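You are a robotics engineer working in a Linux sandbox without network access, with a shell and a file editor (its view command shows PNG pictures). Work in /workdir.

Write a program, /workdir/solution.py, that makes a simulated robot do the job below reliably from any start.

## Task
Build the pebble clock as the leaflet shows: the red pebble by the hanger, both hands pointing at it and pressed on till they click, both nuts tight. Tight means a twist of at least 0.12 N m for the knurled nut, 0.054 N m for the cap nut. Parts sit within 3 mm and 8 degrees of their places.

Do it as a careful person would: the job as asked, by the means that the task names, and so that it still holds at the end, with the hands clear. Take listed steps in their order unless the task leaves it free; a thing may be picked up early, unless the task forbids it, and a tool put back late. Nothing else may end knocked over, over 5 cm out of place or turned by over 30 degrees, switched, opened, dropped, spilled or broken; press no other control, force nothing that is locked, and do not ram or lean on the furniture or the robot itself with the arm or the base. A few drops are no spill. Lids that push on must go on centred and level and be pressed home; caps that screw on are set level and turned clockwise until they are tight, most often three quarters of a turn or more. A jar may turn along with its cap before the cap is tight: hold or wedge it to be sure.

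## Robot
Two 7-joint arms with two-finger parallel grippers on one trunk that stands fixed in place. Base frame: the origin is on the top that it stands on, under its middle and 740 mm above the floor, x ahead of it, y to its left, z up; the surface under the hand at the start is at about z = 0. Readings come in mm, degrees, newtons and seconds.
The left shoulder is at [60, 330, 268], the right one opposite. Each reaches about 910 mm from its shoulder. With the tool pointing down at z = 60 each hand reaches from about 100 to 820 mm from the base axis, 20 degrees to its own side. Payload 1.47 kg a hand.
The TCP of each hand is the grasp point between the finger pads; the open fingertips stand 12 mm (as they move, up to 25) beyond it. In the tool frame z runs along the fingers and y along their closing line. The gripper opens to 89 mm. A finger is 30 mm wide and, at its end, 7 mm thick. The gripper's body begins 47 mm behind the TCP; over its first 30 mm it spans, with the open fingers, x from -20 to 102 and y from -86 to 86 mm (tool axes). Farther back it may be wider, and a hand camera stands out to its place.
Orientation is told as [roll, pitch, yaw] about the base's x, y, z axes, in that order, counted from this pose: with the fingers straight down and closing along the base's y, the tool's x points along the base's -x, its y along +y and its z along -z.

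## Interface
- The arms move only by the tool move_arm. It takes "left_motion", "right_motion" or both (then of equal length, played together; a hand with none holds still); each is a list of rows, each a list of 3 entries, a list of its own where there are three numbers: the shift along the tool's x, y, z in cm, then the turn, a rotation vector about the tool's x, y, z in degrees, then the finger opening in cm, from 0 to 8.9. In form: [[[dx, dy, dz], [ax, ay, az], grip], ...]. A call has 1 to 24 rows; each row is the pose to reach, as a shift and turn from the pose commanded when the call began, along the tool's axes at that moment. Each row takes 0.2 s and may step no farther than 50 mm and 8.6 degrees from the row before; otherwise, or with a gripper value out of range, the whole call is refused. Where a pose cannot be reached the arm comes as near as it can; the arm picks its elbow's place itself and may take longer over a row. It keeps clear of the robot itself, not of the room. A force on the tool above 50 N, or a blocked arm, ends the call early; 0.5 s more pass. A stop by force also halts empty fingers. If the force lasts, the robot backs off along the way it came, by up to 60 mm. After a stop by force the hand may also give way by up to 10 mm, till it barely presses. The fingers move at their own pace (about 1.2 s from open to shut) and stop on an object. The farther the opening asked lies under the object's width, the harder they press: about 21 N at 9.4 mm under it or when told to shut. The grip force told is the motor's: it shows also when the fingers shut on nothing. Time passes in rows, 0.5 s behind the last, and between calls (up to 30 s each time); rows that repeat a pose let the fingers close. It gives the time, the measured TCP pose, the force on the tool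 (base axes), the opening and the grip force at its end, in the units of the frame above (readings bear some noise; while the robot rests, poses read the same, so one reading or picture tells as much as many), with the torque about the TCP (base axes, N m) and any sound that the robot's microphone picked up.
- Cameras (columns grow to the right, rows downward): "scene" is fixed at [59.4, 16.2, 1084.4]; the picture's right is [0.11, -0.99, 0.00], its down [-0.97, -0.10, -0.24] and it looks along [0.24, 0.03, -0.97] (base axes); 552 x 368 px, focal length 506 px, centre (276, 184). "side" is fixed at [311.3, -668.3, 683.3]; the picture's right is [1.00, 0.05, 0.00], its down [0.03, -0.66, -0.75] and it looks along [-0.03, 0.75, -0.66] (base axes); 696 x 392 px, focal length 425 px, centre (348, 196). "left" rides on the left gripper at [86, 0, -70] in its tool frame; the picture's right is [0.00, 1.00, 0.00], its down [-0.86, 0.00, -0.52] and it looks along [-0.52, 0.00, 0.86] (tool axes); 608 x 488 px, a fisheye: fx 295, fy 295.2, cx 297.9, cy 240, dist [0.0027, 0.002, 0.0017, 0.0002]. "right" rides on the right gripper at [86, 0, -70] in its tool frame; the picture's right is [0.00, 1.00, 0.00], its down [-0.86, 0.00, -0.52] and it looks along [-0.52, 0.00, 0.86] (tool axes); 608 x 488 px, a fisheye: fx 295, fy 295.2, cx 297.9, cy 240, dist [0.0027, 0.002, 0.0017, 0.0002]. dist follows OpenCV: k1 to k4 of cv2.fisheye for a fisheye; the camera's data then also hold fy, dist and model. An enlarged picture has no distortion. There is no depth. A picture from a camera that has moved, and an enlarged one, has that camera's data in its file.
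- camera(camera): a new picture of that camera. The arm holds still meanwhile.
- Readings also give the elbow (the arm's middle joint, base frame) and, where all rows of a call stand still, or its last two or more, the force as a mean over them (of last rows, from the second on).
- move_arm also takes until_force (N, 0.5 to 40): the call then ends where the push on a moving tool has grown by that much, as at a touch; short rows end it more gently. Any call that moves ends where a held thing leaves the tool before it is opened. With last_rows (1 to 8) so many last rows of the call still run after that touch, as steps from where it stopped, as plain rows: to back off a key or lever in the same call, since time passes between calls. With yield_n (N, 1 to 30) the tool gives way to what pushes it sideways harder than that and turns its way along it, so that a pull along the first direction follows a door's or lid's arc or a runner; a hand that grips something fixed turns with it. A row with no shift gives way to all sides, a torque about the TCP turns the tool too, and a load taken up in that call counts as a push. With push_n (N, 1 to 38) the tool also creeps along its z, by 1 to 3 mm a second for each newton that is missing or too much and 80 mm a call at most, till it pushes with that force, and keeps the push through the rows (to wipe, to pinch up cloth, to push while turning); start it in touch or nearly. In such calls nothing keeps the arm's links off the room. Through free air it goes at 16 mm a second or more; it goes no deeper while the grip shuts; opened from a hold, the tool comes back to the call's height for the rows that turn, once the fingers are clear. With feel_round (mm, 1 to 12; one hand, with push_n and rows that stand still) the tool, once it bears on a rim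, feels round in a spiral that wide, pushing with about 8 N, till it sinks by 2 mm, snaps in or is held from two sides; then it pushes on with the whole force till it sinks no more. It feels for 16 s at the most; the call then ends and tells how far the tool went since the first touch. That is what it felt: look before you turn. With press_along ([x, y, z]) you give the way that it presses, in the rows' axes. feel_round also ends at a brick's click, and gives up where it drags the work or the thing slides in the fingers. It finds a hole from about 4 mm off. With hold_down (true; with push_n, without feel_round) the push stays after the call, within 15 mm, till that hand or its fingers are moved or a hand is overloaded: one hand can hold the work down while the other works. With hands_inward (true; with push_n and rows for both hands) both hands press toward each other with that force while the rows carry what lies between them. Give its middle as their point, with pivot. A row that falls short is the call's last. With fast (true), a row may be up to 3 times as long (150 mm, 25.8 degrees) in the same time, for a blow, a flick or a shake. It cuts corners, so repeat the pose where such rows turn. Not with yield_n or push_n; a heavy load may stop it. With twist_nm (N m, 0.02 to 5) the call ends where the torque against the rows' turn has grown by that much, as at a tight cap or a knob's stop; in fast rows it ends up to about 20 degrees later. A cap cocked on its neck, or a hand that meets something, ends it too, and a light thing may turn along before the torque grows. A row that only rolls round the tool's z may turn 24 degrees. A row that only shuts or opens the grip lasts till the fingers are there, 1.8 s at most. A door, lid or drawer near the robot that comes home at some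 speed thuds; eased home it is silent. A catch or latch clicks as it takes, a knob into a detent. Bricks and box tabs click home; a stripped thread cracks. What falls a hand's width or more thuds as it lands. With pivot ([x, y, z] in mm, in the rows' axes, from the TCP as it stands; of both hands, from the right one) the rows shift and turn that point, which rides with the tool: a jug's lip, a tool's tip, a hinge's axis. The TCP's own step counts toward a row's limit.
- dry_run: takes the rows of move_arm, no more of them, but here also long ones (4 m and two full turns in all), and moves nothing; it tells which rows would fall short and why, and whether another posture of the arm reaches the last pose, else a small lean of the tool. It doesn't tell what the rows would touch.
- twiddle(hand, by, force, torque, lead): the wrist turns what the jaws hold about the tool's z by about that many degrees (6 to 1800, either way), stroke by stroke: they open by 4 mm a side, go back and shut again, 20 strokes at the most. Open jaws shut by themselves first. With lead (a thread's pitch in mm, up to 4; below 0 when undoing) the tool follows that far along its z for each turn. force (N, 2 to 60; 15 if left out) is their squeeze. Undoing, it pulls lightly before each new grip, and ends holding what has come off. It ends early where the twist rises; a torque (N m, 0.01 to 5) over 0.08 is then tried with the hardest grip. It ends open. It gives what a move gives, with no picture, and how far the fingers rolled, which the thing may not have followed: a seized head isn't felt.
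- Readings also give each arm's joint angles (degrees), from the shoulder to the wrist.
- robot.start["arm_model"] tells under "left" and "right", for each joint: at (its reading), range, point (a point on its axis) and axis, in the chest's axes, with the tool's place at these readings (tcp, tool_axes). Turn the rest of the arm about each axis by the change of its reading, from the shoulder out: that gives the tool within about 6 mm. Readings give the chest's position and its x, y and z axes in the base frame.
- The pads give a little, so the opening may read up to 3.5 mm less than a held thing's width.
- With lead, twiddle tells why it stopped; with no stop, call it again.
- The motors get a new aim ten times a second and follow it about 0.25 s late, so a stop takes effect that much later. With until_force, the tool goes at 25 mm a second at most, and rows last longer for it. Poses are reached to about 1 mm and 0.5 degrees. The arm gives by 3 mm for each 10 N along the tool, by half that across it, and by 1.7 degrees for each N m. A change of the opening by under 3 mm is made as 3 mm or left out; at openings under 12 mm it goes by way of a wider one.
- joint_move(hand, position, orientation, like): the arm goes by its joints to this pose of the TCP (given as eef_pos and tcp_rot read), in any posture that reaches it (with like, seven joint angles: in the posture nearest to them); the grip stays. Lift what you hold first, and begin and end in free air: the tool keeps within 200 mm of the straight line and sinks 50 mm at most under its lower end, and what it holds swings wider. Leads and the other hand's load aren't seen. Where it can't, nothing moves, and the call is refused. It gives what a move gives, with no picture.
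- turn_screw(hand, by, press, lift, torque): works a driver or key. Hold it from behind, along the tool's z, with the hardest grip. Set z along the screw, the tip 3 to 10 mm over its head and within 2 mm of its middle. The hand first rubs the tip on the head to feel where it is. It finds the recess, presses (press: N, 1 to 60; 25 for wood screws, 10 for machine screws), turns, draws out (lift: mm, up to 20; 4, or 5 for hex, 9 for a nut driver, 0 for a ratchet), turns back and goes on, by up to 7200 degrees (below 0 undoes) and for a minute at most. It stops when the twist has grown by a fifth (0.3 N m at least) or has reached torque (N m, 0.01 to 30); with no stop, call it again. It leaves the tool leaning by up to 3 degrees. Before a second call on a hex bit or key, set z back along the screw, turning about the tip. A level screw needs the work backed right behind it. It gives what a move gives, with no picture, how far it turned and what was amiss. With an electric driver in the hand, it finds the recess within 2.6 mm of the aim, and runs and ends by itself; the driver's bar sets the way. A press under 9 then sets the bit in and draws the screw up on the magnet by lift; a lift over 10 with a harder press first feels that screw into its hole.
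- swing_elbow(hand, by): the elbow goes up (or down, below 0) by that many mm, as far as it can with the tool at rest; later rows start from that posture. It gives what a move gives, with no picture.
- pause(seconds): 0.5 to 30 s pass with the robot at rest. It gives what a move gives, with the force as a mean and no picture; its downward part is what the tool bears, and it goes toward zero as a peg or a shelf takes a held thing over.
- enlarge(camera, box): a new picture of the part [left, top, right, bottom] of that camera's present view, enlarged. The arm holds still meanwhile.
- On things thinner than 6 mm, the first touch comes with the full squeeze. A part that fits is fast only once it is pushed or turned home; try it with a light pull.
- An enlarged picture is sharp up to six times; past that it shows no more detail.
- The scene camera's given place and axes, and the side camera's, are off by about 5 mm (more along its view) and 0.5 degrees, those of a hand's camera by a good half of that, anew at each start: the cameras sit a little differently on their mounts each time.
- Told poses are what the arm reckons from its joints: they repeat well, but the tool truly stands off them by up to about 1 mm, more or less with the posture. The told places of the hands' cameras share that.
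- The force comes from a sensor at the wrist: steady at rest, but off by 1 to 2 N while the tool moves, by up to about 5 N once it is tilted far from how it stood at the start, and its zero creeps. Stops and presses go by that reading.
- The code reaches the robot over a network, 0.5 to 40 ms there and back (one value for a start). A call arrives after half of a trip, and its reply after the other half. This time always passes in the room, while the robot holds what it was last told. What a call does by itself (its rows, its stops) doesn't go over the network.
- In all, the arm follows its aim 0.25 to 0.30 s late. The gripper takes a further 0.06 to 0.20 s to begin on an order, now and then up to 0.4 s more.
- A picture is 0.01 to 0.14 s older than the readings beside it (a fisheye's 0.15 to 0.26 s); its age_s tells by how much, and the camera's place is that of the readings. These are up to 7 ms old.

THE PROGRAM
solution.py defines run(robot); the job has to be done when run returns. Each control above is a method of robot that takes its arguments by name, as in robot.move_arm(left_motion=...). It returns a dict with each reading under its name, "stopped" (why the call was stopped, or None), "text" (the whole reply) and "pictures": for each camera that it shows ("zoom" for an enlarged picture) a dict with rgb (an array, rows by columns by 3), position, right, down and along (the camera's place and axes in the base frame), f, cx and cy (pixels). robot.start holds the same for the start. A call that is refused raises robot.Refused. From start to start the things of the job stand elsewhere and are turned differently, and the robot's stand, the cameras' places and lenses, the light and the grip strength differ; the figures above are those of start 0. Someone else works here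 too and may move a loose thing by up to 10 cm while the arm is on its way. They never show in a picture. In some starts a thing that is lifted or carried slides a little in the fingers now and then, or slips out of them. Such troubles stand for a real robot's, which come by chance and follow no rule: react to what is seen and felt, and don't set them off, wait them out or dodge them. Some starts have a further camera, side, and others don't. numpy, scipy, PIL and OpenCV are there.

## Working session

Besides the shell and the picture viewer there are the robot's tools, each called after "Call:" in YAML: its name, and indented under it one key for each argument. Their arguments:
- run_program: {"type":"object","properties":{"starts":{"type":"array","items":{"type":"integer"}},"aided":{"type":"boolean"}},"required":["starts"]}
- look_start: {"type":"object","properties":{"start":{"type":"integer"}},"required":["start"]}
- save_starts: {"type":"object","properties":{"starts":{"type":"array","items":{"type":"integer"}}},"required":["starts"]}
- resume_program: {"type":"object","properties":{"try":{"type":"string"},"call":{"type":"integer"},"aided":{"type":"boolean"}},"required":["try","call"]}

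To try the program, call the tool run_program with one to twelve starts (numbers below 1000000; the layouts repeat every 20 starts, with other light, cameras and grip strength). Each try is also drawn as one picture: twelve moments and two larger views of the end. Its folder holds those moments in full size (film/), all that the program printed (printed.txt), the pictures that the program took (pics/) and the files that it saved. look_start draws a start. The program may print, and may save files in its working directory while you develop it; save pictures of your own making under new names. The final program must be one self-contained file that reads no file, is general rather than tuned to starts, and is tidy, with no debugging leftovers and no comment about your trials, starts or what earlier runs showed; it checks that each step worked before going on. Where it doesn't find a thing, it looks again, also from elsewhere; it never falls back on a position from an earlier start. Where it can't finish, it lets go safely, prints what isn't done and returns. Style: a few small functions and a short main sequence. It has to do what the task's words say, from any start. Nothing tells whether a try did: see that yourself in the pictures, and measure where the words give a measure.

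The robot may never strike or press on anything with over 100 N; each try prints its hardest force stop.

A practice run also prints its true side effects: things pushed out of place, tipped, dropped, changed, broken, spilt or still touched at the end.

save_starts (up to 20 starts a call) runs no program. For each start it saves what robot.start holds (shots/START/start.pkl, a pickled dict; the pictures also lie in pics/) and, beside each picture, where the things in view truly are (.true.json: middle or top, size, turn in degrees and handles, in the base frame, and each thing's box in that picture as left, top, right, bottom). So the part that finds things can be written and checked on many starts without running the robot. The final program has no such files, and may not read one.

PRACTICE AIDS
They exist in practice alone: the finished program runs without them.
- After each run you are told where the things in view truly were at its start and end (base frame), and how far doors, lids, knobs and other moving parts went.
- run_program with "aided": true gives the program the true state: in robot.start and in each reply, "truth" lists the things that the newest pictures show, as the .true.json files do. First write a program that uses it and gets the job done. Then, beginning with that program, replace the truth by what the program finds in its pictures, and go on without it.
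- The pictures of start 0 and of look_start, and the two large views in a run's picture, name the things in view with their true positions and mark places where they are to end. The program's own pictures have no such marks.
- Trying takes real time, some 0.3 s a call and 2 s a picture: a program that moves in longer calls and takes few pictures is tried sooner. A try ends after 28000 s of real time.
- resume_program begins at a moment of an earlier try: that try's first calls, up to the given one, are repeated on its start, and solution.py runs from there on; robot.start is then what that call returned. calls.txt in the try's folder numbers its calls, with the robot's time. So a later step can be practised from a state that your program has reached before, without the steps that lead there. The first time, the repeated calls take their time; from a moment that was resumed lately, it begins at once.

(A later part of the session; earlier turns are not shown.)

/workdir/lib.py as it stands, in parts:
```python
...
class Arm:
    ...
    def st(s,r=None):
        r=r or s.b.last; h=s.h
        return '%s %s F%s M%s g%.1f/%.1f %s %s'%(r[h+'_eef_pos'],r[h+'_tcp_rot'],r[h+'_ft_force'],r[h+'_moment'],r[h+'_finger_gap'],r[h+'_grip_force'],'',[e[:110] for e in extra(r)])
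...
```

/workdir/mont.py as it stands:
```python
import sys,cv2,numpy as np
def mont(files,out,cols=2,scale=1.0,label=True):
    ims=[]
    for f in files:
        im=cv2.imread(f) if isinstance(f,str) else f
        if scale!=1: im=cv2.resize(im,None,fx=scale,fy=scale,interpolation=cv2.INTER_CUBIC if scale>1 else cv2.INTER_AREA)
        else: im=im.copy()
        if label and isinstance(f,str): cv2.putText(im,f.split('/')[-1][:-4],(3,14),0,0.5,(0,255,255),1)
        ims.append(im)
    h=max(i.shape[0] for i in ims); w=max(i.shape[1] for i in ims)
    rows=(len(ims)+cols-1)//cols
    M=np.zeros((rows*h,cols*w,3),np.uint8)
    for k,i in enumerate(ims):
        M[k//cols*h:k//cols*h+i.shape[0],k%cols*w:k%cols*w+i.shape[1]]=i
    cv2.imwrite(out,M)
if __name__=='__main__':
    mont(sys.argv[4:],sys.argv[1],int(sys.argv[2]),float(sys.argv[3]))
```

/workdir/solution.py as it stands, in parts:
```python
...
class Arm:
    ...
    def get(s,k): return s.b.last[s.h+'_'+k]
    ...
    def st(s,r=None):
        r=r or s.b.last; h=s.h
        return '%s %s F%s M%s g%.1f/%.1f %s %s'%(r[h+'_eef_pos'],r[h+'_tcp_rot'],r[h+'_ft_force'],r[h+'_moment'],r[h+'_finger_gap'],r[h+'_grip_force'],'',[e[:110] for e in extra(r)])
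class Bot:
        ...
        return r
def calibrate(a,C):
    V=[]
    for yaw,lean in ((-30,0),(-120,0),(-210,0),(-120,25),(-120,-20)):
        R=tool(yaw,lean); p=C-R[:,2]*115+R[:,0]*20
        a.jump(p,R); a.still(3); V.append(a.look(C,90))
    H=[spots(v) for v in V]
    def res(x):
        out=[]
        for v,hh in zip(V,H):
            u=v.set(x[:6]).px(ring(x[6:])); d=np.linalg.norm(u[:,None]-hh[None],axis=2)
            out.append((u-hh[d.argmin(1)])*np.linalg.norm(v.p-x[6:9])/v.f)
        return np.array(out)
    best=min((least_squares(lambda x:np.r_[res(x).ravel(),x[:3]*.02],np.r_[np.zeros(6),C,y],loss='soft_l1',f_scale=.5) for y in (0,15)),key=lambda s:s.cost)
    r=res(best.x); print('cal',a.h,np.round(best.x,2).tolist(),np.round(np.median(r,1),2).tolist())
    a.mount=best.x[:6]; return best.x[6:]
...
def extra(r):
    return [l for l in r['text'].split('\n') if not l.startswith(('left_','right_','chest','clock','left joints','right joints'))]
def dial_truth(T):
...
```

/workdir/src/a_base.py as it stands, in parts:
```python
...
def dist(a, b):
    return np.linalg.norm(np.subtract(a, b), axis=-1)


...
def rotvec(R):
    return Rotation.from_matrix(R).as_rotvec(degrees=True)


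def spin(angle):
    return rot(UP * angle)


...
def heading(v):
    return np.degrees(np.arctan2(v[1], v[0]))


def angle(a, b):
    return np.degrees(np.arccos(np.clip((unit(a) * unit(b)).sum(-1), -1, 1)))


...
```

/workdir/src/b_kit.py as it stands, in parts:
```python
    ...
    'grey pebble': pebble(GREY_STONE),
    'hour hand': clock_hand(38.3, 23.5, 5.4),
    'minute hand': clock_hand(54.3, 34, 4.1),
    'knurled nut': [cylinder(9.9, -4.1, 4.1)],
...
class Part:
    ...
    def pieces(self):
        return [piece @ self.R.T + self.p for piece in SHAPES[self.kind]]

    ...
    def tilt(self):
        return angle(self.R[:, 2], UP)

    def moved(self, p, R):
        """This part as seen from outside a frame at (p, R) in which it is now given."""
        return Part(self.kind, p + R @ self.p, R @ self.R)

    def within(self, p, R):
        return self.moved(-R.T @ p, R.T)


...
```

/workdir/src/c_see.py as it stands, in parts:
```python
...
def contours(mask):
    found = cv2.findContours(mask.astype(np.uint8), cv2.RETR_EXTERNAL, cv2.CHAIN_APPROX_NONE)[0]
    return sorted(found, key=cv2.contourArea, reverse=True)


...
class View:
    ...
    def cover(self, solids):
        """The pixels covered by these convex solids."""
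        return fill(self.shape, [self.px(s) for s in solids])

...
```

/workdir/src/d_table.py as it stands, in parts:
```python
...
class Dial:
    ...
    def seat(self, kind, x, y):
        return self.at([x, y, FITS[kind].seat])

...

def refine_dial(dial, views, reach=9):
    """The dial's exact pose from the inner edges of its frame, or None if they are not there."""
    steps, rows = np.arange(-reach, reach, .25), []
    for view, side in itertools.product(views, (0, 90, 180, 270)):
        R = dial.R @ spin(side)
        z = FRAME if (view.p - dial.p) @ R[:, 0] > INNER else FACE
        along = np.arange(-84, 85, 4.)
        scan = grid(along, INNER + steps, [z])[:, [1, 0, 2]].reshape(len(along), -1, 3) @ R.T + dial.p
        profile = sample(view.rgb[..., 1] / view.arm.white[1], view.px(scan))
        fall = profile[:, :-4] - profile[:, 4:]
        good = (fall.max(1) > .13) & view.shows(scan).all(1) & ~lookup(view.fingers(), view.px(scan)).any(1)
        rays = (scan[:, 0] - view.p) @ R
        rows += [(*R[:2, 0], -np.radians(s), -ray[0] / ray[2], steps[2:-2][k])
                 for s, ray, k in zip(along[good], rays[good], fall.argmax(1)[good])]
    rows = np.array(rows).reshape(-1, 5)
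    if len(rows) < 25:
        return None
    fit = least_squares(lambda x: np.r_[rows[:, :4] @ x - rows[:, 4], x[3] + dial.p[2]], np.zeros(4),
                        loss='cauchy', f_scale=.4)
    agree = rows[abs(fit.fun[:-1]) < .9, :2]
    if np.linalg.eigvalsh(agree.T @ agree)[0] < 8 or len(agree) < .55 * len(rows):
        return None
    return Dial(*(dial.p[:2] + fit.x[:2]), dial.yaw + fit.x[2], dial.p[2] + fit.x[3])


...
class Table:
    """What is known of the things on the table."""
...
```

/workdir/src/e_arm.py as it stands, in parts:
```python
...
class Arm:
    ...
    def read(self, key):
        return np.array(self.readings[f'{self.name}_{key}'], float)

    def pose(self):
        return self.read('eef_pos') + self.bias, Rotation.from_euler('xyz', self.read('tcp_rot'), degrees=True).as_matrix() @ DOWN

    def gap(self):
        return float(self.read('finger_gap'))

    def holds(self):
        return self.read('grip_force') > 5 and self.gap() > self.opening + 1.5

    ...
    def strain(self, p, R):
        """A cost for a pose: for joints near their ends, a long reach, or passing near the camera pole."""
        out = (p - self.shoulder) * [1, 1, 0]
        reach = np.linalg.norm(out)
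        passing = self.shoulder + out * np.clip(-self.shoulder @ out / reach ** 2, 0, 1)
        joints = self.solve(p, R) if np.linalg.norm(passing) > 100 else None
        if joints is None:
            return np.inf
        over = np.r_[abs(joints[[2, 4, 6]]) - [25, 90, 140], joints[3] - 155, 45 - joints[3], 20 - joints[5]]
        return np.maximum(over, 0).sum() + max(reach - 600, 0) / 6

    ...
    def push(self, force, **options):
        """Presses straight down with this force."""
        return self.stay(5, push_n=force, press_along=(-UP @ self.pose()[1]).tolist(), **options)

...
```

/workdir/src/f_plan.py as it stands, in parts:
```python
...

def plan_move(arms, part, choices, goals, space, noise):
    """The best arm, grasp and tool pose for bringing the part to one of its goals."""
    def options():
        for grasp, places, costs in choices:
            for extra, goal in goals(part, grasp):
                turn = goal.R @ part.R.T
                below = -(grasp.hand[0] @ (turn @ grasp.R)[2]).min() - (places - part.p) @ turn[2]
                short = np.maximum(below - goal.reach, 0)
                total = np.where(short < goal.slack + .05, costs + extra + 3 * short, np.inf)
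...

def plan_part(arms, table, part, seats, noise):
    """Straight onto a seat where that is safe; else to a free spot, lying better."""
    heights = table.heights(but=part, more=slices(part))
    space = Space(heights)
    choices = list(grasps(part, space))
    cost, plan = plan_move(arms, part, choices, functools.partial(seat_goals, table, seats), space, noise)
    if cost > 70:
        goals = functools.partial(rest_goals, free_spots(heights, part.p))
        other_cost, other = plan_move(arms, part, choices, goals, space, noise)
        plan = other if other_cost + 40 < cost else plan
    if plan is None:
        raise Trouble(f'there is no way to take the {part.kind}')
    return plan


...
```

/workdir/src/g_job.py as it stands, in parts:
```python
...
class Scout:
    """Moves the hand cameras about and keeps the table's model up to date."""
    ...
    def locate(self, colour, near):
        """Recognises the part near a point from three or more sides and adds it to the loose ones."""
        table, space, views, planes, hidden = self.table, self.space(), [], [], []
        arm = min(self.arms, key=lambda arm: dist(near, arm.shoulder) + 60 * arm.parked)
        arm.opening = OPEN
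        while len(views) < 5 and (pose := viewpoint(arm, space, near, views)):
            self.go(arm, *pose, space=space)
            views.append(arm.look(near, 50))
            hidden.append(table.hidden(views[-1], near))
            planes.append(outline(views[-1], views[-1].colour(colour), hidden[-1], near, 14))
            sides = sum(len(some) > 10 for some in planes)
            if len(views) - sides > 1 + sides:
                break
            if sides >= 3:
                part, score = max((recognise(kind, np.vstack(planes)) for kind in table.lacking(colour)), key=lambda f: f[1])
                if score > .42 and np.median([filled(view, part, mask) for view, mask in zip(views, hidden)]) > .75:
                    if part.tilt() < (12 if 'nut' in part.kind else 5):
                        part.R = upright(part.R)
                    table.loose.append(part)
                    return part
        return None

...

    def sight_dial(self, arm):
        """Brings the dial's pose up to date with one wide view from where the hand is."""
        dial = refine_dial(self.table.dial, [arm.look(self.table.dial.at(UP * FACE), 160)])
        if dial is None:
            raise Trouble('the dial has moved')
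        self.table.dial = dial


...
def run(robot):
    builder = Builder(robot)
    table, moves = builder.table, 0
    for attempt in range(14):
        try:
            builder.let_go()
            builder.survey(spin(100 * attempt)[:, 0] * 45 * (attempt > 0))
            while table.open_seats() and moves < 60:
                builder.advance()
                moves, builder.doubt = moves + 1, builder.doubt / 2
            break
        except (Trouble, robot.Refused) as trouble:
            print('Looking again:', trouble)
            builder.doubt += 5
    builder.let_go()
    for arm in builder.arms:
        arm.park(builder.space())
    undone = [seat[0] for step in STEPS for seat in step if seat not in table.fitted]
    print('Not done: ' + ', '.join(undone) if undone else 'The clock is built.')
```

```bash
cd /workdir && sed -i 's/20 - joints\[5\]\]/7 - joints[5] \/ 2]/' src/e_arm.py && cat > dev.py <<'EOF'


# ======================= development harness
import time, traceback, contextlib, pickle
_T0=time.time(); _S=dict(truth={},n=0,clock=0)
def _f(x,k=1): return np.round(np.asarray(x,float),k).tolist()
def _log(*a): print('%4d %5d'%(time.time()-_T0,_S['clock']),*a,flush=True)
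def _part(q): return None if q is None else '%s %s t%.0f h%.0f'%(q.kind[:6],_f(q.p),q.tilt(),heading(q.R[:,0] if q.tilt()<5 or 'hand' in q.kind else q.R[:,2]))
def _true(q):
    T=_S.get('now') or []
    if q is None or not T: return ''
    c=q.p+q.R@({'hour hand':[15.4,0,0],'minute hand':[23.4,0,0]}.get(q.kind,[0,0,0]) if 'pebble' not in q.kind else [0,0,(SHAPES[q.kind][0][:,2].max()-19)/2])
    t=min(T,key=lambda t:dist(t['centre'],c))
    return '| true d%s t%s y%s'%(_f(c-t['centre']),t['tilt'],t['yaw']) if dist(t['centre'],c)<25 else '| true none'
def _wrap(owner,name,after=None,before=None):
    old=owner[name] if isinstance(owner,dict) else getattr(owner,name)
    def new(*a,**k):
        t=time.time()
        if before: before(*a,**k)
        r=old(*a,**k); _S['dt']=time.time()-t
        if after: after(r,*a,**k)
        return r
    if isinstance(owner,dict): owner[name]=new
    else: setattr(owner,name,new)
def _call(r,arm,control,**k):
    _S['n']+=1; _S['clock']=r.get('clock',_S['clock'])
    if r.get('truth'): _S['now']=r['truth']
    if control=='enlarge': return
    o={a:(round(b,2) if isinstance(b,float) else b) for a,b in k.items() if 'motion' not in a and a not in('press_along','hand')}
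    ex=[l[:90].replace('the force on the tool changed by as much as was asked','touch').split('; the comm')[0] for l in r['text'].split('\n') if not l.startswith(('left_','right_','chest','clock','left joints','right joints'))]
    rows=k.get(arm.name+'_motion',[])
    if o or ex or VERBOSE or (rows and rows[-1][2]!=_S.get('g') and len(rows)==1):
        _log('   #%d'%_S['n'],arm.name[0],len(rows),o,_f(arm.pose()[0]),_f(arm.read('tcp_rot'),0),'F',_f(arm.read('ft_force')),'g%.1f/%.0f'%(arm.gap(),arm.read('grip_force')),*ex)
    if rows: _S['g']=rows[-1][2]
def _look(v,arm,point,radius): _S.setdefault('views',[]).append(v); _S['views']=_S['views'][-8:]; v.n=_S['n']
def _outline(r,view,mask,hidden,near,reach): view.mask,view.hid,view.planes=mask,hidden,r
def _save(tag,views,parts):
    ims=[]
    for v in views:
        im=v.rgb[:,:,::-1].astype(np.uint8).copy()
        if hasattr(v,'hid'):
            im[v.hid]=im[v.hid]*.75+(40,0,0); cv2.drawContours(im,contours(v.mask&~v.hid),-1,(0,255,0),1)
        for q,c in zip(parts,((0,0,255),(255,255,0))):
            if q is not None:
                for s in q.pieces(): cv2.drawContours(im,contours(v.cover([s])),-1,c,1)
        ims.append(cv2.resize(im,(608,608)))
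    if ims: cv2.imwrite('%04d_%s.jpg'%(_S['n'],tag.replace(' ','_')),np.hstack(ims),[1,85])
def _dump(tag,views,**more):
    D=[dict(rgb=v.rgb.astype(np.uint8),f=v.f,c=v.centre,p=v.p,A=v.A,pose=v.pose,gap=v.gap,white=v.arm.white,hid=getattr(v,'hid',None)) for v in views]
    pickle.dump((D,more),open('%04d_%s.pk'%(_S['n'],tag.replace(' ','_')),'wb'))
def _pre_locate(s,colour,near): _S['views']=[]; _S['scores']=[]
def _locate(r,s,colour,near):
    _log('locate',colour,_f(near,0),len(_S['views']),_S['views'] and _S['views'][0].arm.name[0],_S['scores'][-3:],'->',_part(r),_true(r),'%.0fs'%_S['dt']); _save('loc',_S['views'],[r])
    if r is None or len(_S['views'])>3 or (r.tilt()>1): _dump('loc',_S['views'],colour=colour,near=near)
def _inspect(r,s,arm,part,axes,give,but=None):
    v=_S['views'][-1]; q,sc=_S.pop('follow',(None,0))
    _log(' inspect #%d'%_S['n'],_part(part),'n',len(v.planes),'sc %.2f'%sc,'fill %.2f'%_S.pop('fill',-1),'OK' if r else 'NO',q and ('d',_f((q.p-part.p)@axes),_f(rotvec(q.R@part.R.T)@axes,0)),_true(q or part)); _save('ins',[v],[q,part])
    if r is None: _dump('ins',[v],part=(part.kind,part.p,part.R),axes=axes,give=give)
def _plan(p,arms,table,part,seats,noise):
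    h=part.within(p.pick,p.grasp.R)
    _log('PLAN',_part(part),p.arm.name[0],'yaw %.0f lean %.0f roll %.0f'%(heading(p.grasp.R[:,1])-90,p.grasp.lean,np.degrees(np.arcsin(p.grasp.R[2,1]))),'off %.1f depth %.1f w %.1f'%(h.p[0],TIP-h.p[2],p.grasp.width),'->',p.seat and _f(p.seat[1:],0),_f(p.place,0),'yaw %.0f tip %.0f'%(heading(p.R[:,1])-90,angle(p.R[:,2],-UP)),'t%.0f short %.1f'%(h.moved(p.place,p.R).tilt(),p.short),'cost',_S.pop('costs',0),'%.1fs'%_S['dt'])
def _dial(r,s,arm=None):
    d=s.table.dial; T=[t for t in _S.get('now') or [] if 'dial' in t['name']]
    _log(' dial',_f(d.p),'%.1f'%d.yaw,T and ('true',_f(np.array(T[0]['centre'])-14.5*spin(T[0]['yaw']+90)[:,0])[:2],T[0]['yaw']+90))
_G=globals()
_wrap(Arm,'call',_call); _wrap(Arm,'look',_look); _wrap(_G,'outline',_outline); _wrap(Scout,'locate',_locate,_pre_locate); _wrap(Scout,'inspect',_inspect)
_wrap(_G,'recognise',lambda r,kind,pl:_S['scores'].append((kind[:3],round(float(r[1]),2))))
_wrap(_G,'follow',lambda r,*a:_S.update(follow=r)); _wrap(_G,'filled',lambda r,*a:_S.update(fill=r)); _wrap(_G,'plan_part',_plan)
_wrap(_G,'plan_move',lambda r,*a:_S.setdefault('costs',[]).append(round(float(r[0]),1)))
_wrap(Scout,'sight_dial',_dial,lambda s,arm:None); _wrap(Scout,'calibrate',lambda r,s,arm:(_log('cal',arm.name,_f(arm.mount,2),_f(arm.bias[2],2)),_dial(r,s)))
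_wrap(Table,'strays',lambda r,t,views:(_log('strays',len(r),'loose',len(t.loose),'fitted',len(t.fitted)),_save('survey',views,[])))
_wrap(Table,'fit',lambda r,t,part,seat:_log('FITTED',_part(part),len(t.fitted)))
_wrap(_G,'refine_dial',lambda r,d,views,**k:r is None and (_save('nodial',views,[]),_dump('nodial',views,dial=(*d.p[:2],d.yaw,d.p[2]))))
_run=run
def run(robot):
    if ONLY:
        keep=[[s for s in step if ONLY(s)] for step in STEPS]
        Table.open_seats=lambda t:next(filter(None,([s for s in st if s not in t.fitted] for st in keep)),[])
    if SKIP_GREY:
        g=Scout.gather; Scout.gather=lambda s,strays:g(s,[x for x in strays if x[1][1]<190])
    with open('log.txt','w') as f, contextlib.redirect_stdout(f):
        try: _run(robot)
        except Exception: traceback.print_exc(file=f)
        _log('end')
    L=open('log.txt').read().split('\n')
    print('\n'.join([l[:150] for l in L if l.startswith(('Looking','Not done','The clock','Traceback'))]+L[-2:]))
EOF
cat > mk.sh <<'EOF'
#!/bin/bash
# mk.sh            -> clean solution.py
# mk.sh dev [opts] -> with harness
cd /workdir
cat src/[a-g]_*.py > solution.py
if [ "$1" = dev ]; then printf '\nVERBOSE=False; ONLY=None; SKIP_GREY=False\n%s\n' "$2" >> solution.py; cat dev.py >> solution.py; fi
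python3 -c "import ast;ast.parse(open('solution.py').read())" && wc -l solution.py
EOF
chmod +x mk.sh; ./mk.sh dev; python3 -m pyflakes solution.py 2>/dev/null | head
```

```text
1420 solution.py
```

Call:
run_program:
  starts: [12]
  aided: true

```text
start 12: the program ran to its end; ended at 1327 s after 579 calls; force stops 0; side effects: none; picture: runs/020_start12/film.png
truly, at the start (base frame, mm): clock dial middle [307.0, 40.0, 33.0], turned -89.0 degrees; pegged pebble middle [349.0, -200.0, 24.0], turned -152.0 degrees; pegged pebble middle [264.0, 366.0, 23.0], turned 85.0 degrees; pegged pebble middle [264.0, 310.0, 23.0], turned -155.0 degrees; pegged pebble middle [349.0, -260.0, 24.0], turned 14.0 degrees; pegged pebble middle [264.0, 254.0, 23.0], turned 43.0 degrees; pegged pebble middle [320.0, 366.0, 23.0], turned -129.0 degrees; pegged pebble middle [398.0, -147.0, 22.0], turned -104.0 degrees; pegged pebble middle [320.0, 310.0, 23.0], turned -136.0 degrees; pegged pebble middle [320.0, 254.0, 23.0], turned 129.0 degrees; pegged pebble middle [454.0, -225.0, 14.0], turned -64.0 degrees; pegged pebble middle [376.0, 366.0, 23.0], turned 177.0 degrees; pegged pebble middle [376.0, 310.0, 23.0], turned -177.0 degrees; knurled nut middle [290.0, -208.0, 18.0], turned 90.0 degrees; hour hand middle [237.0, -116.0, 5.0], turned 69.0 degrees; minute hand middle [341.0, -368.0, 5.0], turned 157.0 degrees
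truly, at the end (base frame, mm): clock dial middle [311.0, 46.0, 33.0], turned -89.0 degrees; pegged pebble middle [349.0, -200.0, 24.0], turned -152.0 degrees; pegged pebble middle [265.0, 366.0, 23.0], turned 86.0 degrees; pegged pebble middle [265.0, 310.0, 23.0], turned -155.0 degrees; pegged pebble middle [349.0, -260.0, 24.0], turned 14.0 degrees; pegged pebble middle [175.0, 524.0, 9.0], turned 31.0 degrees; pegged pebble middle [320.0, 366.0, 23.0], turned -129.0 degrees; pegged pebble middle [398.0, -147.0, 22.0], turned -104.0 degrees; pegged pebble middle [321.0, 310.0, 23.0], turned -135.0 degrees; pegged pebble middle [321.0, 254.0, 23.0], turned 129.0 degrees; pegged pebble middle [454.0, -225.0, 14.0], turned -64.0 degrees; pegged pebble middle [377.0, 367.0, 23.0], turned 177.0 degrees; pegged pebble middle [377.0, 311.0, 23.0], turned -177.0 degrees; knurled nut middle [296.0, 46.0, 38.0], turned 108.0 degrees; hour hand middle [237.0, -116.0, 5.0], turned 69.0 degrees; minute hand middle [341.0, -368.0, 5.0], turned 157.0 degrees
Looking again: the dial is not in full view
Looking again: the knurled nut is not on its seat
Looking again: no free way
Looking again: the knurled nut was not found
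Looking again: the knurled nut was not found
Looking again: the left arm did not get where it should
Looking again: the left arm did not get where it should
Looking again: the left arm did not get where it should
Looking again: the left arm did not get where it should
Looking again: the left arm did not get where it should
Looking again: the left arm did not get where it should
Looking again: the dial is not in full view
Looking again: the left arm did not get where it should
Looking again: the left arm did not get where it should
Not done: red pebble, grey pebble, grey pebble, black pebble, grey pebble, grey pebble, black pebble, grey pebble, grey pebble, black pebble, grey peb
 719  1326 end
```

```bash
cd /workdir && wc -l src/*.py && cut -c1-230 runs/020_start12/log.txt | head -120; ls runs/020_start12 | head -70 | tr '\n' ' '
```

```text
   94 src/a_base.py
  129 src/b_kit.py
  186 src/c_see.py
  210 src/d_table.py
  200 src/e_arm.py
  161 src/f_plan.py
  351 src/g_job.py
 1331 total
Looking again: the dial is not in full view
  48    96 cal right [1.71, -1.72, 2.3, -0.17, -0.35, 0.62] 0.65
  48    96  dial [293.4, 40.4, 0.0] -0.1 ('true', [292.5, 39.7], 1.0)
  60   119 cal left [-5.08, 1.68, 0.13, -0.33, 0.26, -0.18] 0.92
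  60   119  dial [293.8, 41.5, 0.0] 1.7 ('true', [292.5, 39.7], 1.0)
  61   119 strays 59 loose 0 fitted 0
  79   155 locate dark [240.0, -117.0, 9.0] 5 r [('bla', 0.16), ('gre', 0.15), ('hou', 0.43)] -> None  18s
  86   167 locate brass [293.0, -208.0, 17.0] 3 r [('knu', 0.47), ('cap', 0.25)] -> knurle [290.9, -206.8, 17.1] t0 h58 | true d[0.9, 1.2, -0.9] t0 y90.0 7s
  92   179 locate brass [292.0, -259.0, 17.0] 3 r [('cap', 0.57)] -> cap nu [290.7, -259.2, 21.1] t0 h151 | true none 6s
  98   190 locate dark [351.0, -258.0, 29.0] 3 r [('bla', 0.59), ('gre', 0.39), ('hou', 0.28)] -> black  [350.6, -259.9, 26.8] t0 h13 | true d[1.6, 0.1, -2.2] t0 y14.0 6s
 104   199 locate red [349.0, -198.0, 29.0] 3 r [('red', 0.61), ('min', 0.24)] -> red pe [350.9, -200.2, 30.3] t7 h-60 | true d[1.6, 0.3, 1.8] t0 y-152.0 6s
 110   208 locate dark [399.0, -146.0, 17.0] 3 r [('bla', 0.65), ('gre', 0.4), ('hou', 0.27)] -> black  [399.0, -147.2, 27.5] t6 h97 | true d[1.0, -0.7, 0.6] t0 y-104.0 6s
 121   227 locate dark [457.0, -223.0, 9.0] 5 r [('bla', 0.25), ('gre', 0.17), ('hou', 0.22)] -> None  11s
 133   250 locate red [344.0, -363.0, 9.0] 5 r [('min', 0.31), ('min', 0.3), ('min', 0.3)] -> None  12s
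 141   268 locate dark [322.0, 254.0, 29.0] 3 l [('bla', 0.42), ('gre', 0.56), ('hou', 0.31)] -> grey p [319.7, 255.5, 29.7] t0 h126 | true d[-0.3, 1.5, 0.8] t0 y129.0 9s
 149   281 locate dark [264.0, 256.0, 29.0] 3 l [('bla', 0.47), ('gre', 0.55), ('hou', 0.31)] -> grey p [264.0, 256.8, 24.0] t143 h113 | true d[1.4, -0.4, 5.7] t0 y43.0 8s
 159   296 locate dark [265.0, 314.0, 29.0] 3 l [('bla', 0.41), ('gre', 0.52), ('hou', 0.33)] -> grey p [263.7, 312.8, 25.0] t114 h119 | true d[2.3, -1.9, 4.4] t0 y-155.0 10s
 170   318 locate dark [265.0, 369.0, 29.0] 3 l [('bla', 0.44), ('gre', 0.66), ('hou', 0.35)] -> grey p [265.2, 366.7, 28.9] t7 h-50 | true d[0.7, 1.3, 0.1] t0 y85.0 11s
 177   331 locate dark [319.0, 371.0, 29.0] 3 l [('bla', 0.45), ('gre', 0.55), ('hou', 0.33)] -> grey p [318.8, 367.2, 25.2] t137 h145 | true d[2.1, -1.1, 6.5] t0 y-129.0 7s
 184   342 locate dark [322.0, 313.0, 29.0] 3 l [('bla', 0.42), ('gre', 0.65), ('hou', 0.33)] -> grey p [320.1, 311.1, 30.3] t8 h100 | true d[0.3, 0.4, 1.5] t0 y-136.0 6s
 190   353 locate dark [378.0, 314.0, 29.0] 3 l [('bla', 0.46), ('gre', 0.78), ('hou', 0.32)] -> grey p [377.1, 311.4, 29.2] t0 h-175 | true d[1.1, 1.4, 0.3] t0 y-177.0 6s
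 195   362 locate dark [377.0, 370.0, 29.0] 3 l [('bla', 0.45), ('gre', 0.58), ('hou', 0.32)] -> grey p [376.0, 367.6, 30.6] t0 h179 | true d[0.0, 1.6, 1.7] t0 y177.0 6s
 197   362 PLAN knurle [290.9, -206.8, 17.1] t0 h58 l yaw -227 lean 0 roll 0 off 0.0 depth 2.0 w 19.8 -> [0.0, 0.0] [294.0, 41.0, 61.0] yaw -227 tip 0 t0 short 0.0 cost [18.2] 1.6s
 200   369  inspect #186 knurle [290.9, -206.8, 17.1] t0 h58 n 71 sc 0.57 fill 0.93 OK ('d', [-0.7, 0.3, 0.1], [0.0, 0.0, 0.0]) | true d[0.3, 1.5, -0.9] t0 y90.0
 202   377    #191 l 3 {'until_force': 4} [289.3, -206.4, 39.5] [0.0, -0.0, 132.0] F [-0.3, -0.4, 0.1] g29.3/0
 203   378    #192 l 1 {} [289.3, -206.4, 39.5] [0.0, -0.0, 132.0] F [-0.1, -0.2, 0.3] g20.9/27
 204   379    #193 l 2 {'until_force': 6} [290.6, -205.9, 54.3] [0.0, 0.0, 133.0] F [-0.3, -0.2, -0.1] g20.9/28
 206   382  dial [293.8, 40.6, 0.7] 1.7 ('true', [292.5, 39.7], 1.0)
 207   382  inspect #196 knurle [293.9, 40.9, 78.2] t0 h58 n 31 sc 0.63 fill 1.00 OK ('d', [-0.5, -0.1, -0.3], [0.0, -0.0, -0.0]) | true d[-1.4, 2.3, -1.5] t1 y91.0
 210   388    #201 l 1 {'until_force': 3.5} [293.9, 41.0, 76.8] [-0.0, -0.0, 133.0] F [-0.3, -0.2, -0.2] g20.9/28 stopped in row 1 (left hand): touch; the c
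 212   391    #202 l 5 {'push_n': 8, 'feel_round': 2.5} [292.8, 42.3, 64.4] [-0.0, -0.0, 133.0] F [-0.6, -0.7, 0.2] g19.8/24 the left tool went since the first touch: [-1.0, 1.6, -11.8] stopped in row 5 (left hand): it sank and be
 213   392    #203 l 1 {'until_force': 3.5} [292.8, 42.3, 64.4] [-0.0, -0.0, 133.0] F [0.0, -0.5, 0.4] g19.8/24 stopped in row 1 (left hand): touch; the c
 215   394    #204 l 5 {'push_n': 4} [292.8, 42.3, 64.4] [-0.0, -0.0, 133.0] F [-0.5, 0.5, 2.9] g19.8/23
 250   456    #205 l 0 {'by': np.float64(1230.08), 'force': 18, 'torque': 0.2, 'lead': 1.25} [293.7, 42.5, 63.1] [1.0, 0.0, -78.0] F [-0.2, -0.2, 0.0] g29.6/0 fingers rolled: 1110.0 strokes: 7
 280   515    #206 l 0 {'by': np.float64(855.68), 'force': 18, 'torque': 0.2, 'lead': 1.25} [295.6, 46.7, 62.5] [0.0, -0.0, -34.0] F [0.0, -0.5, 0.2] g29.6/0 fingers rolled: 856.0 strokes: 6
 293   540    #207 l 0 {'by': np.float64(682.88), 'force': 18, 'torque': 0.2, 'lead': 1.25} [296.1, 46.7, 62.3] [0.0, -1.0, -6.0] F [-0.3, -0.6, 0.0] g29.6/0 fingers rolled: 183.0 strokes: 3 stopped: the twist at the wrist rose to
 293   541    #208 l 1 {} [296.1, 46.7, 62.3] [0.0, -1.0, -6.0] F [-0.2, -0.5, 0.0] g29.6/0
 295   542  inspect #210 knurle [293.8, 40.6, 38.7] t0 h59 n 67 sc 0.07 fill -1.00 NO ('d', [0.1, 0.3, 5.7], [0.0, -1.0, -6.0]) | true d[-2.1, -5.2, 6.5] t0 y108.0
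Looking again: the knurled nut is not on its seat
Looking again: no free way
 326   602 strays 16 loose 11 fitted 0
 339   627 locate dark [241.0, -118.0, 9.0] 5 r [('hou', 0.36), ('bla', 0.15), ('hou', 0.34)] -> None  13s
 345   636 locate brass [289.0, -261.0, 17.0] 3 r [('knu', 0.3), ('cap', 0.45)] -> cap nu [290.4, -260.1, 19.4] t94 h36 | true none 6s
 358   660 locate red [343.0, -365.0, 9.0] 5 r [('min', 0.3), ('min', 0.29), ('min', 0.26)] -> None  13s
 370   682 locate dark [453.0, -226.0, 9.0] 5 r [('hou', 0.25), ('bla', 0.22), ('hou', 0.28)] -> None  12s
Looking again: the knurled nut was not found
 370   683    #285 r 1 {} [508.5, -225.5, 80.3] [0.0, 0.0, 180.0] F [0.3, -0.2, -0.1] g88.9/0
 390   719 strays 11 loose 12 fitted 0
 403   744 locate dark [241.0, -117.0, 9.0] 5 r [('hou', 0.36), ('bla', 0.15), ('hou', 0.34)] -> None  13s
 416   767 locate dark [456.0, -222.0, 9.0] 5 r [('hou', 0.27), ('bla', 0.24), ('hou', 0.22)] -> None  13s
 428   790 locate red [349.0, -341.0, 9.0] 5 r [('min', 0.35), ('min', 0.31), ('min', 0.27)] -> None  12s
 440   812 locate red [342.0, -365.0, 9.0] 5 r [('min', 0.32), ('min', 0.28), ('min', 0.31)] -> None  12s
Looking again: the knurled nut was not found
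 460   851 strays 10 loose 12 fitted 0
 470   873 locate brass [295.0, 52.0, 43.0] 3 l [('knu', 0.52)] -> knurle [297.4, 47.3, 39.0] t0 h11 | true d[1.4, 1.3, 1.0] t0 y108.0 9s
 486   908 locate dark [240.0, -118.0, 9.0] 5 r [('hou', 0.42), ('bla', 0.15), ('hou', 0.43)] -> None  16s
 498   932 locate dark [458.0, -223.0, 9.0] 5 r [('hou', 0.25), ('bla', 0.28), ('hou', 0.24)] -> None  12s
 511   960 locate red [344.0, -364.0, 9.0] 5 r [('min', 0.34), ('min', 0.28), ('min', 0.23)] -> None  13s
 515   970  dial [296.3, 46.7, 1.2] -0.6 ('true', [296.5, 45.7], 1.0)
 517   975    #425 r 1 {'until_force': 3.5} [296.5, 47.2, 61.6] [0.0, 0.0, -0.0] F [0.4, -0.5, 0.0] g30.0/0
 517   976    #426 r 1 {} [296.0, 45.9, 60.7] [0.0, 0.0, -0.0] F [-0.1, -3.6, 0.4] g20.1/26
 518   978    #427 r 5 {'push_n': 4} [296.1, 45.9, 60.7] [0.0, 0.0, -0.0] F [-1.1, -4.4, 3.8] g20.1/25
 527   994    #429 r 0 {'by': np.float64(-184.63), 'force': 18, 'torque': 0.2, 'lead': 1.25} [295.7, 44.7, 61.8] [0.0, -0.0, 64.0] F [0.3, -0.3, -0.3] g30.8/0 fingers rolled: -185.0 strokes: 2
 528   995    #430 r 1 {} [295.5, 45.0, 62.8] [0.0, -0.0, 64.0] F [0.4, -0.2, -0.3] g30.8/0
 537  1012    #431 r 0 {'by': np.float64(420.17), 'force': 18, 'torque': 0.2, 'lead': 1.25} [296.2, 45.1, 61.6] [-0.0, 0.0, -96.0] F [0.3, -0.2, -0.1] g31.5/0 fingers rolled: 199.0 strokes: 3 stopped: the twist at the wrist rose t
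 537  1013    #432 r 1 {} [296.2, 45.2, 61.6] [-0.0, 0.0, -96.0] F [0.2, -0.2, -0.2] g28.9/0
 538  1015  inspect #434 knurle [296.3, 46.7, 39.2] t0 h11 n 59 sc 0.63 fill 0.95 OK ('d', [0.8, 0.2, -0.1], [-0.0, 0.0, -1.0]) | true d[1.2, 0.9, 1.1] t0 y108.0
 538  1015 FITTED knurle [297.2, 46.9, 39.1] t0 h9 1
 565  1015 PLAN grey p [264.0, 256.8, 24.0] t143 h113 r yaw -82 lean 0 roll 0 off -7.0 depth 2.0 w 21.9 -> None [178.0, 511.0, 30.0] yaw -82 tip 54 t90 short 0.0 cost [inf, 108.4] 26.3s
 572  1043  inspect #436 grey p [264.0, 256.8, 24.0] t143 h113 n 67 sc 0.61 fill 0.98 OK ('d', [0.6, -1.6, 0.0], [-0.0, 0.0, 2.0]) | true d[2.1, -2.0, 5.7] t0 y43.0
 575  1051    #441 r 3 {'until_force': 4} [264.6, 262.5, 46.6] [0.0, 0.0, -82.0] F [0.4, -0.1, 0.2] g31.5/0
 575  1052    #442 r 1 {} [264.5, 262.4, 46.6] [0.0, 0.0, -82.0] F [0.3, -0.2, 0.2] g21.3/23
 576  1053    #443 r 2 {'until_force': 6} [266.1, 262.1, 61.7] [0.0, 0.0, -82.0] F [0.2, -0.2, -0.1] g21.3/22
 579  1059    #445 r 2 {'until_force': 3} [177.8, 510.3, 30.4] [0.0, 54.0, -82.0] F [0.2, 0.0, 1.0] g21.3/23
 580  1060    #446 r 1 {} [178.9, 510.2, 29.4] [0.0, 54.0, -82.0] F [0.3, 0.0, -0.1] g30.8/0
 588  1081    #453 l 12 {} [91.6, 484.3, 133.8] [0.0, -20.0, -129.0] F [0.0, -0.5, 0.7] g88.5/0 left hand out of reach, approached as far as the arm can: row 5 (row 5: the arm would meet
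Looking again: the left arm did not get where it should
 589  1084    #454 l 20 {} [293.6, 226.5, 282.5] [0.0, 6.0, -32.0] F [0.1, -0.5, 0.4] g88.5/0 left hand out of reach, approached as far as the arm can: row 14 (row 14: joint 3, 7 at it
Looking again: the left arm did not get where it should
 606  1112 strays 16 loose 10 fitted 1
 609  1121    #473 l 14 {} [184.7, 458.0, 261.9] [0.0, -18.0, -108.0] F [0.0, -0.7, 0.6] g88.5/0 left hand out of reach, approached as far as the arm can: row 9 (row 9: the arm would meet
Looking again: the left arm did not get where it should
 626  1149 strays 15 loose 10 fitted 1
 632  1161    #495 l 13 {} [140.5, 453.8, 155.8] [0.0, -20.0, -108.0] F [0.1, -0.8, 0.7] g88.5/0 left hand out of reach, approached as far as the arm can: row 3 (row 3: the arm would meet
Looking again: the left arm did not get where it should
 650  1192 strays 17 loose 10 fitted 1
 655  1204    #517 l 15 {} [150.3, 451.5, 165.3] [0.0, -20.0, -108.0] F [0.1, -0.7, 1.0] g88.5/0 left hand out of reach, approached as far as the arm can: row 3 (row 3: the arm would meet
Looking again: the left arm did not get where it should
 672  1233 strays 17 loose 10 fitted 1
 676  1243    #536 l 14 {} [179.6, 451.0, 262.6] [0.0, -19.0, -109.0] F [0.2, -0.7, 0.9] g88.5/0 left hand out of reach, approached as far as the arm can: row 9 (row 9: the arm would meet
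Looking again: the left arm did not get where it should
Looking again: the dial is not in full view
 711  1308 strays 16 loose 10 fitted 1
 716  1319    #577 l 12 {} [92.8, 482.2, 132.6] [0.0, -20.0, -129.0] F [-0.1, -0.8, 0.6] g88.5/0 left hand out of reach, approached as far as the arm can: row 5 (row 5: the arm would meet
Looking again: the left arm did not get where it should
 717  1323    #578 l 20 {} [281.5, 229.5, 279.3] [-0.0, 6.0, -33.0] F [-0.3, -0.9, 0.3] g88.5/0 left hand out of reach, approached as far as the arm can: row 14 (row 14: joint 3, 7 at it
Looking again: the left arm did not get where it should
Not done: red pebble, grey pebble, grey pebble, black pebble, grey pebble, grey pebble, black pebble, grey pebble, grey pebble, black pebble, grey pebble, grey pebble, hour hand, minute hand, cap nut
 719  1326 end
0021_nodial.jpg 0021_nodial.pk 0064_survey.jpg 0078_loc.jpg 0078_loc.pk 0084_loc.jpg 0090_loc.jpg 0097_loc.jpg 0103_loc.jpg 0103_loc.pk 0109_loc.jpg 0109_loc.pk 0119_loc.jpg 0119_loc.pk 0131_loc.jpg 0131_loc.pk 0138_loc.jpg 0144_loc.jpg 0144_loc.pk 0151_loc.jpg 0151_loc.pk 0159_loc.jpg 0159_loc.pk 0166_loc.jpg 0166_loc.pk 0172_loc.jpg 0172_loc.pk 0178_loc.jpg 0184_loc.jpg 0186_ins.jpg 0196_ins.jpg 0210_ins.jpg 0210_ins.pk 0243_survey.jpg 0255_loc.jpg 0255_loc.pk 0261_loc.jpg 0261_loc.pk 0273_loc.jpg 0273_loc.pk 0284_loc.jpg 0284_loc.pk 0305_survey.jpg 0317_loc.jpg 0317_loc.pk 0328_loc.jpg 0328_loc.pk 0340_loc.jpg 0340_loc.pk 0351_loc.jpg 0351_loc.pk 0371_survey.jpg 0379_loc.jpg 0393_loc.jpg 0393_loc.pk 0404_loc.jpg 0404_loc.pk 0417_loc.jpg 0417_loc.pk 0434_ins.jpg 0436_ins.jpg 0471_survey.jpg 0491_survey.jpg 0513_survey.jpg 0534_survey.jpg 0553_nodial.jpg 0553_nodial.pk 0573_survey.jpg calls.txt film 
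```

```bash
cd /workdir && cat > st.py <<'EOF'
import sys,cv2,numpy as np,glob
# st.py run scale files...  : stack strips
d=glob.glob('/workdir/runs/'+sys.argv[1]+'*')[0]; s=float(sys.argv[2]); W=int(1600/(608*s))
T=[]
for n in sys.argv[3:]:
    for f in sorted(glob.glob(f'{d}/{int(n):04d}_*.jpg')):
        im=cv2.imread(f)
        for k in range(im.shape[1]//608):
            t=cv2.resize(im[:,k*608:k*608+608],None,fx=s,fy=s,interpolation=cv2.INTER_AREA); cv2.putText(t,f'{n}.{k}',(3,14),0,.5,(0,255,255),1); T.append(t)
from mont import mont
mont(T,'/workdir/v/a.png',min(W,len(T)),1,False)
EOF
python3 st.py 020 .52 78 119 131 144 103 21
```

```text
(no output)
```

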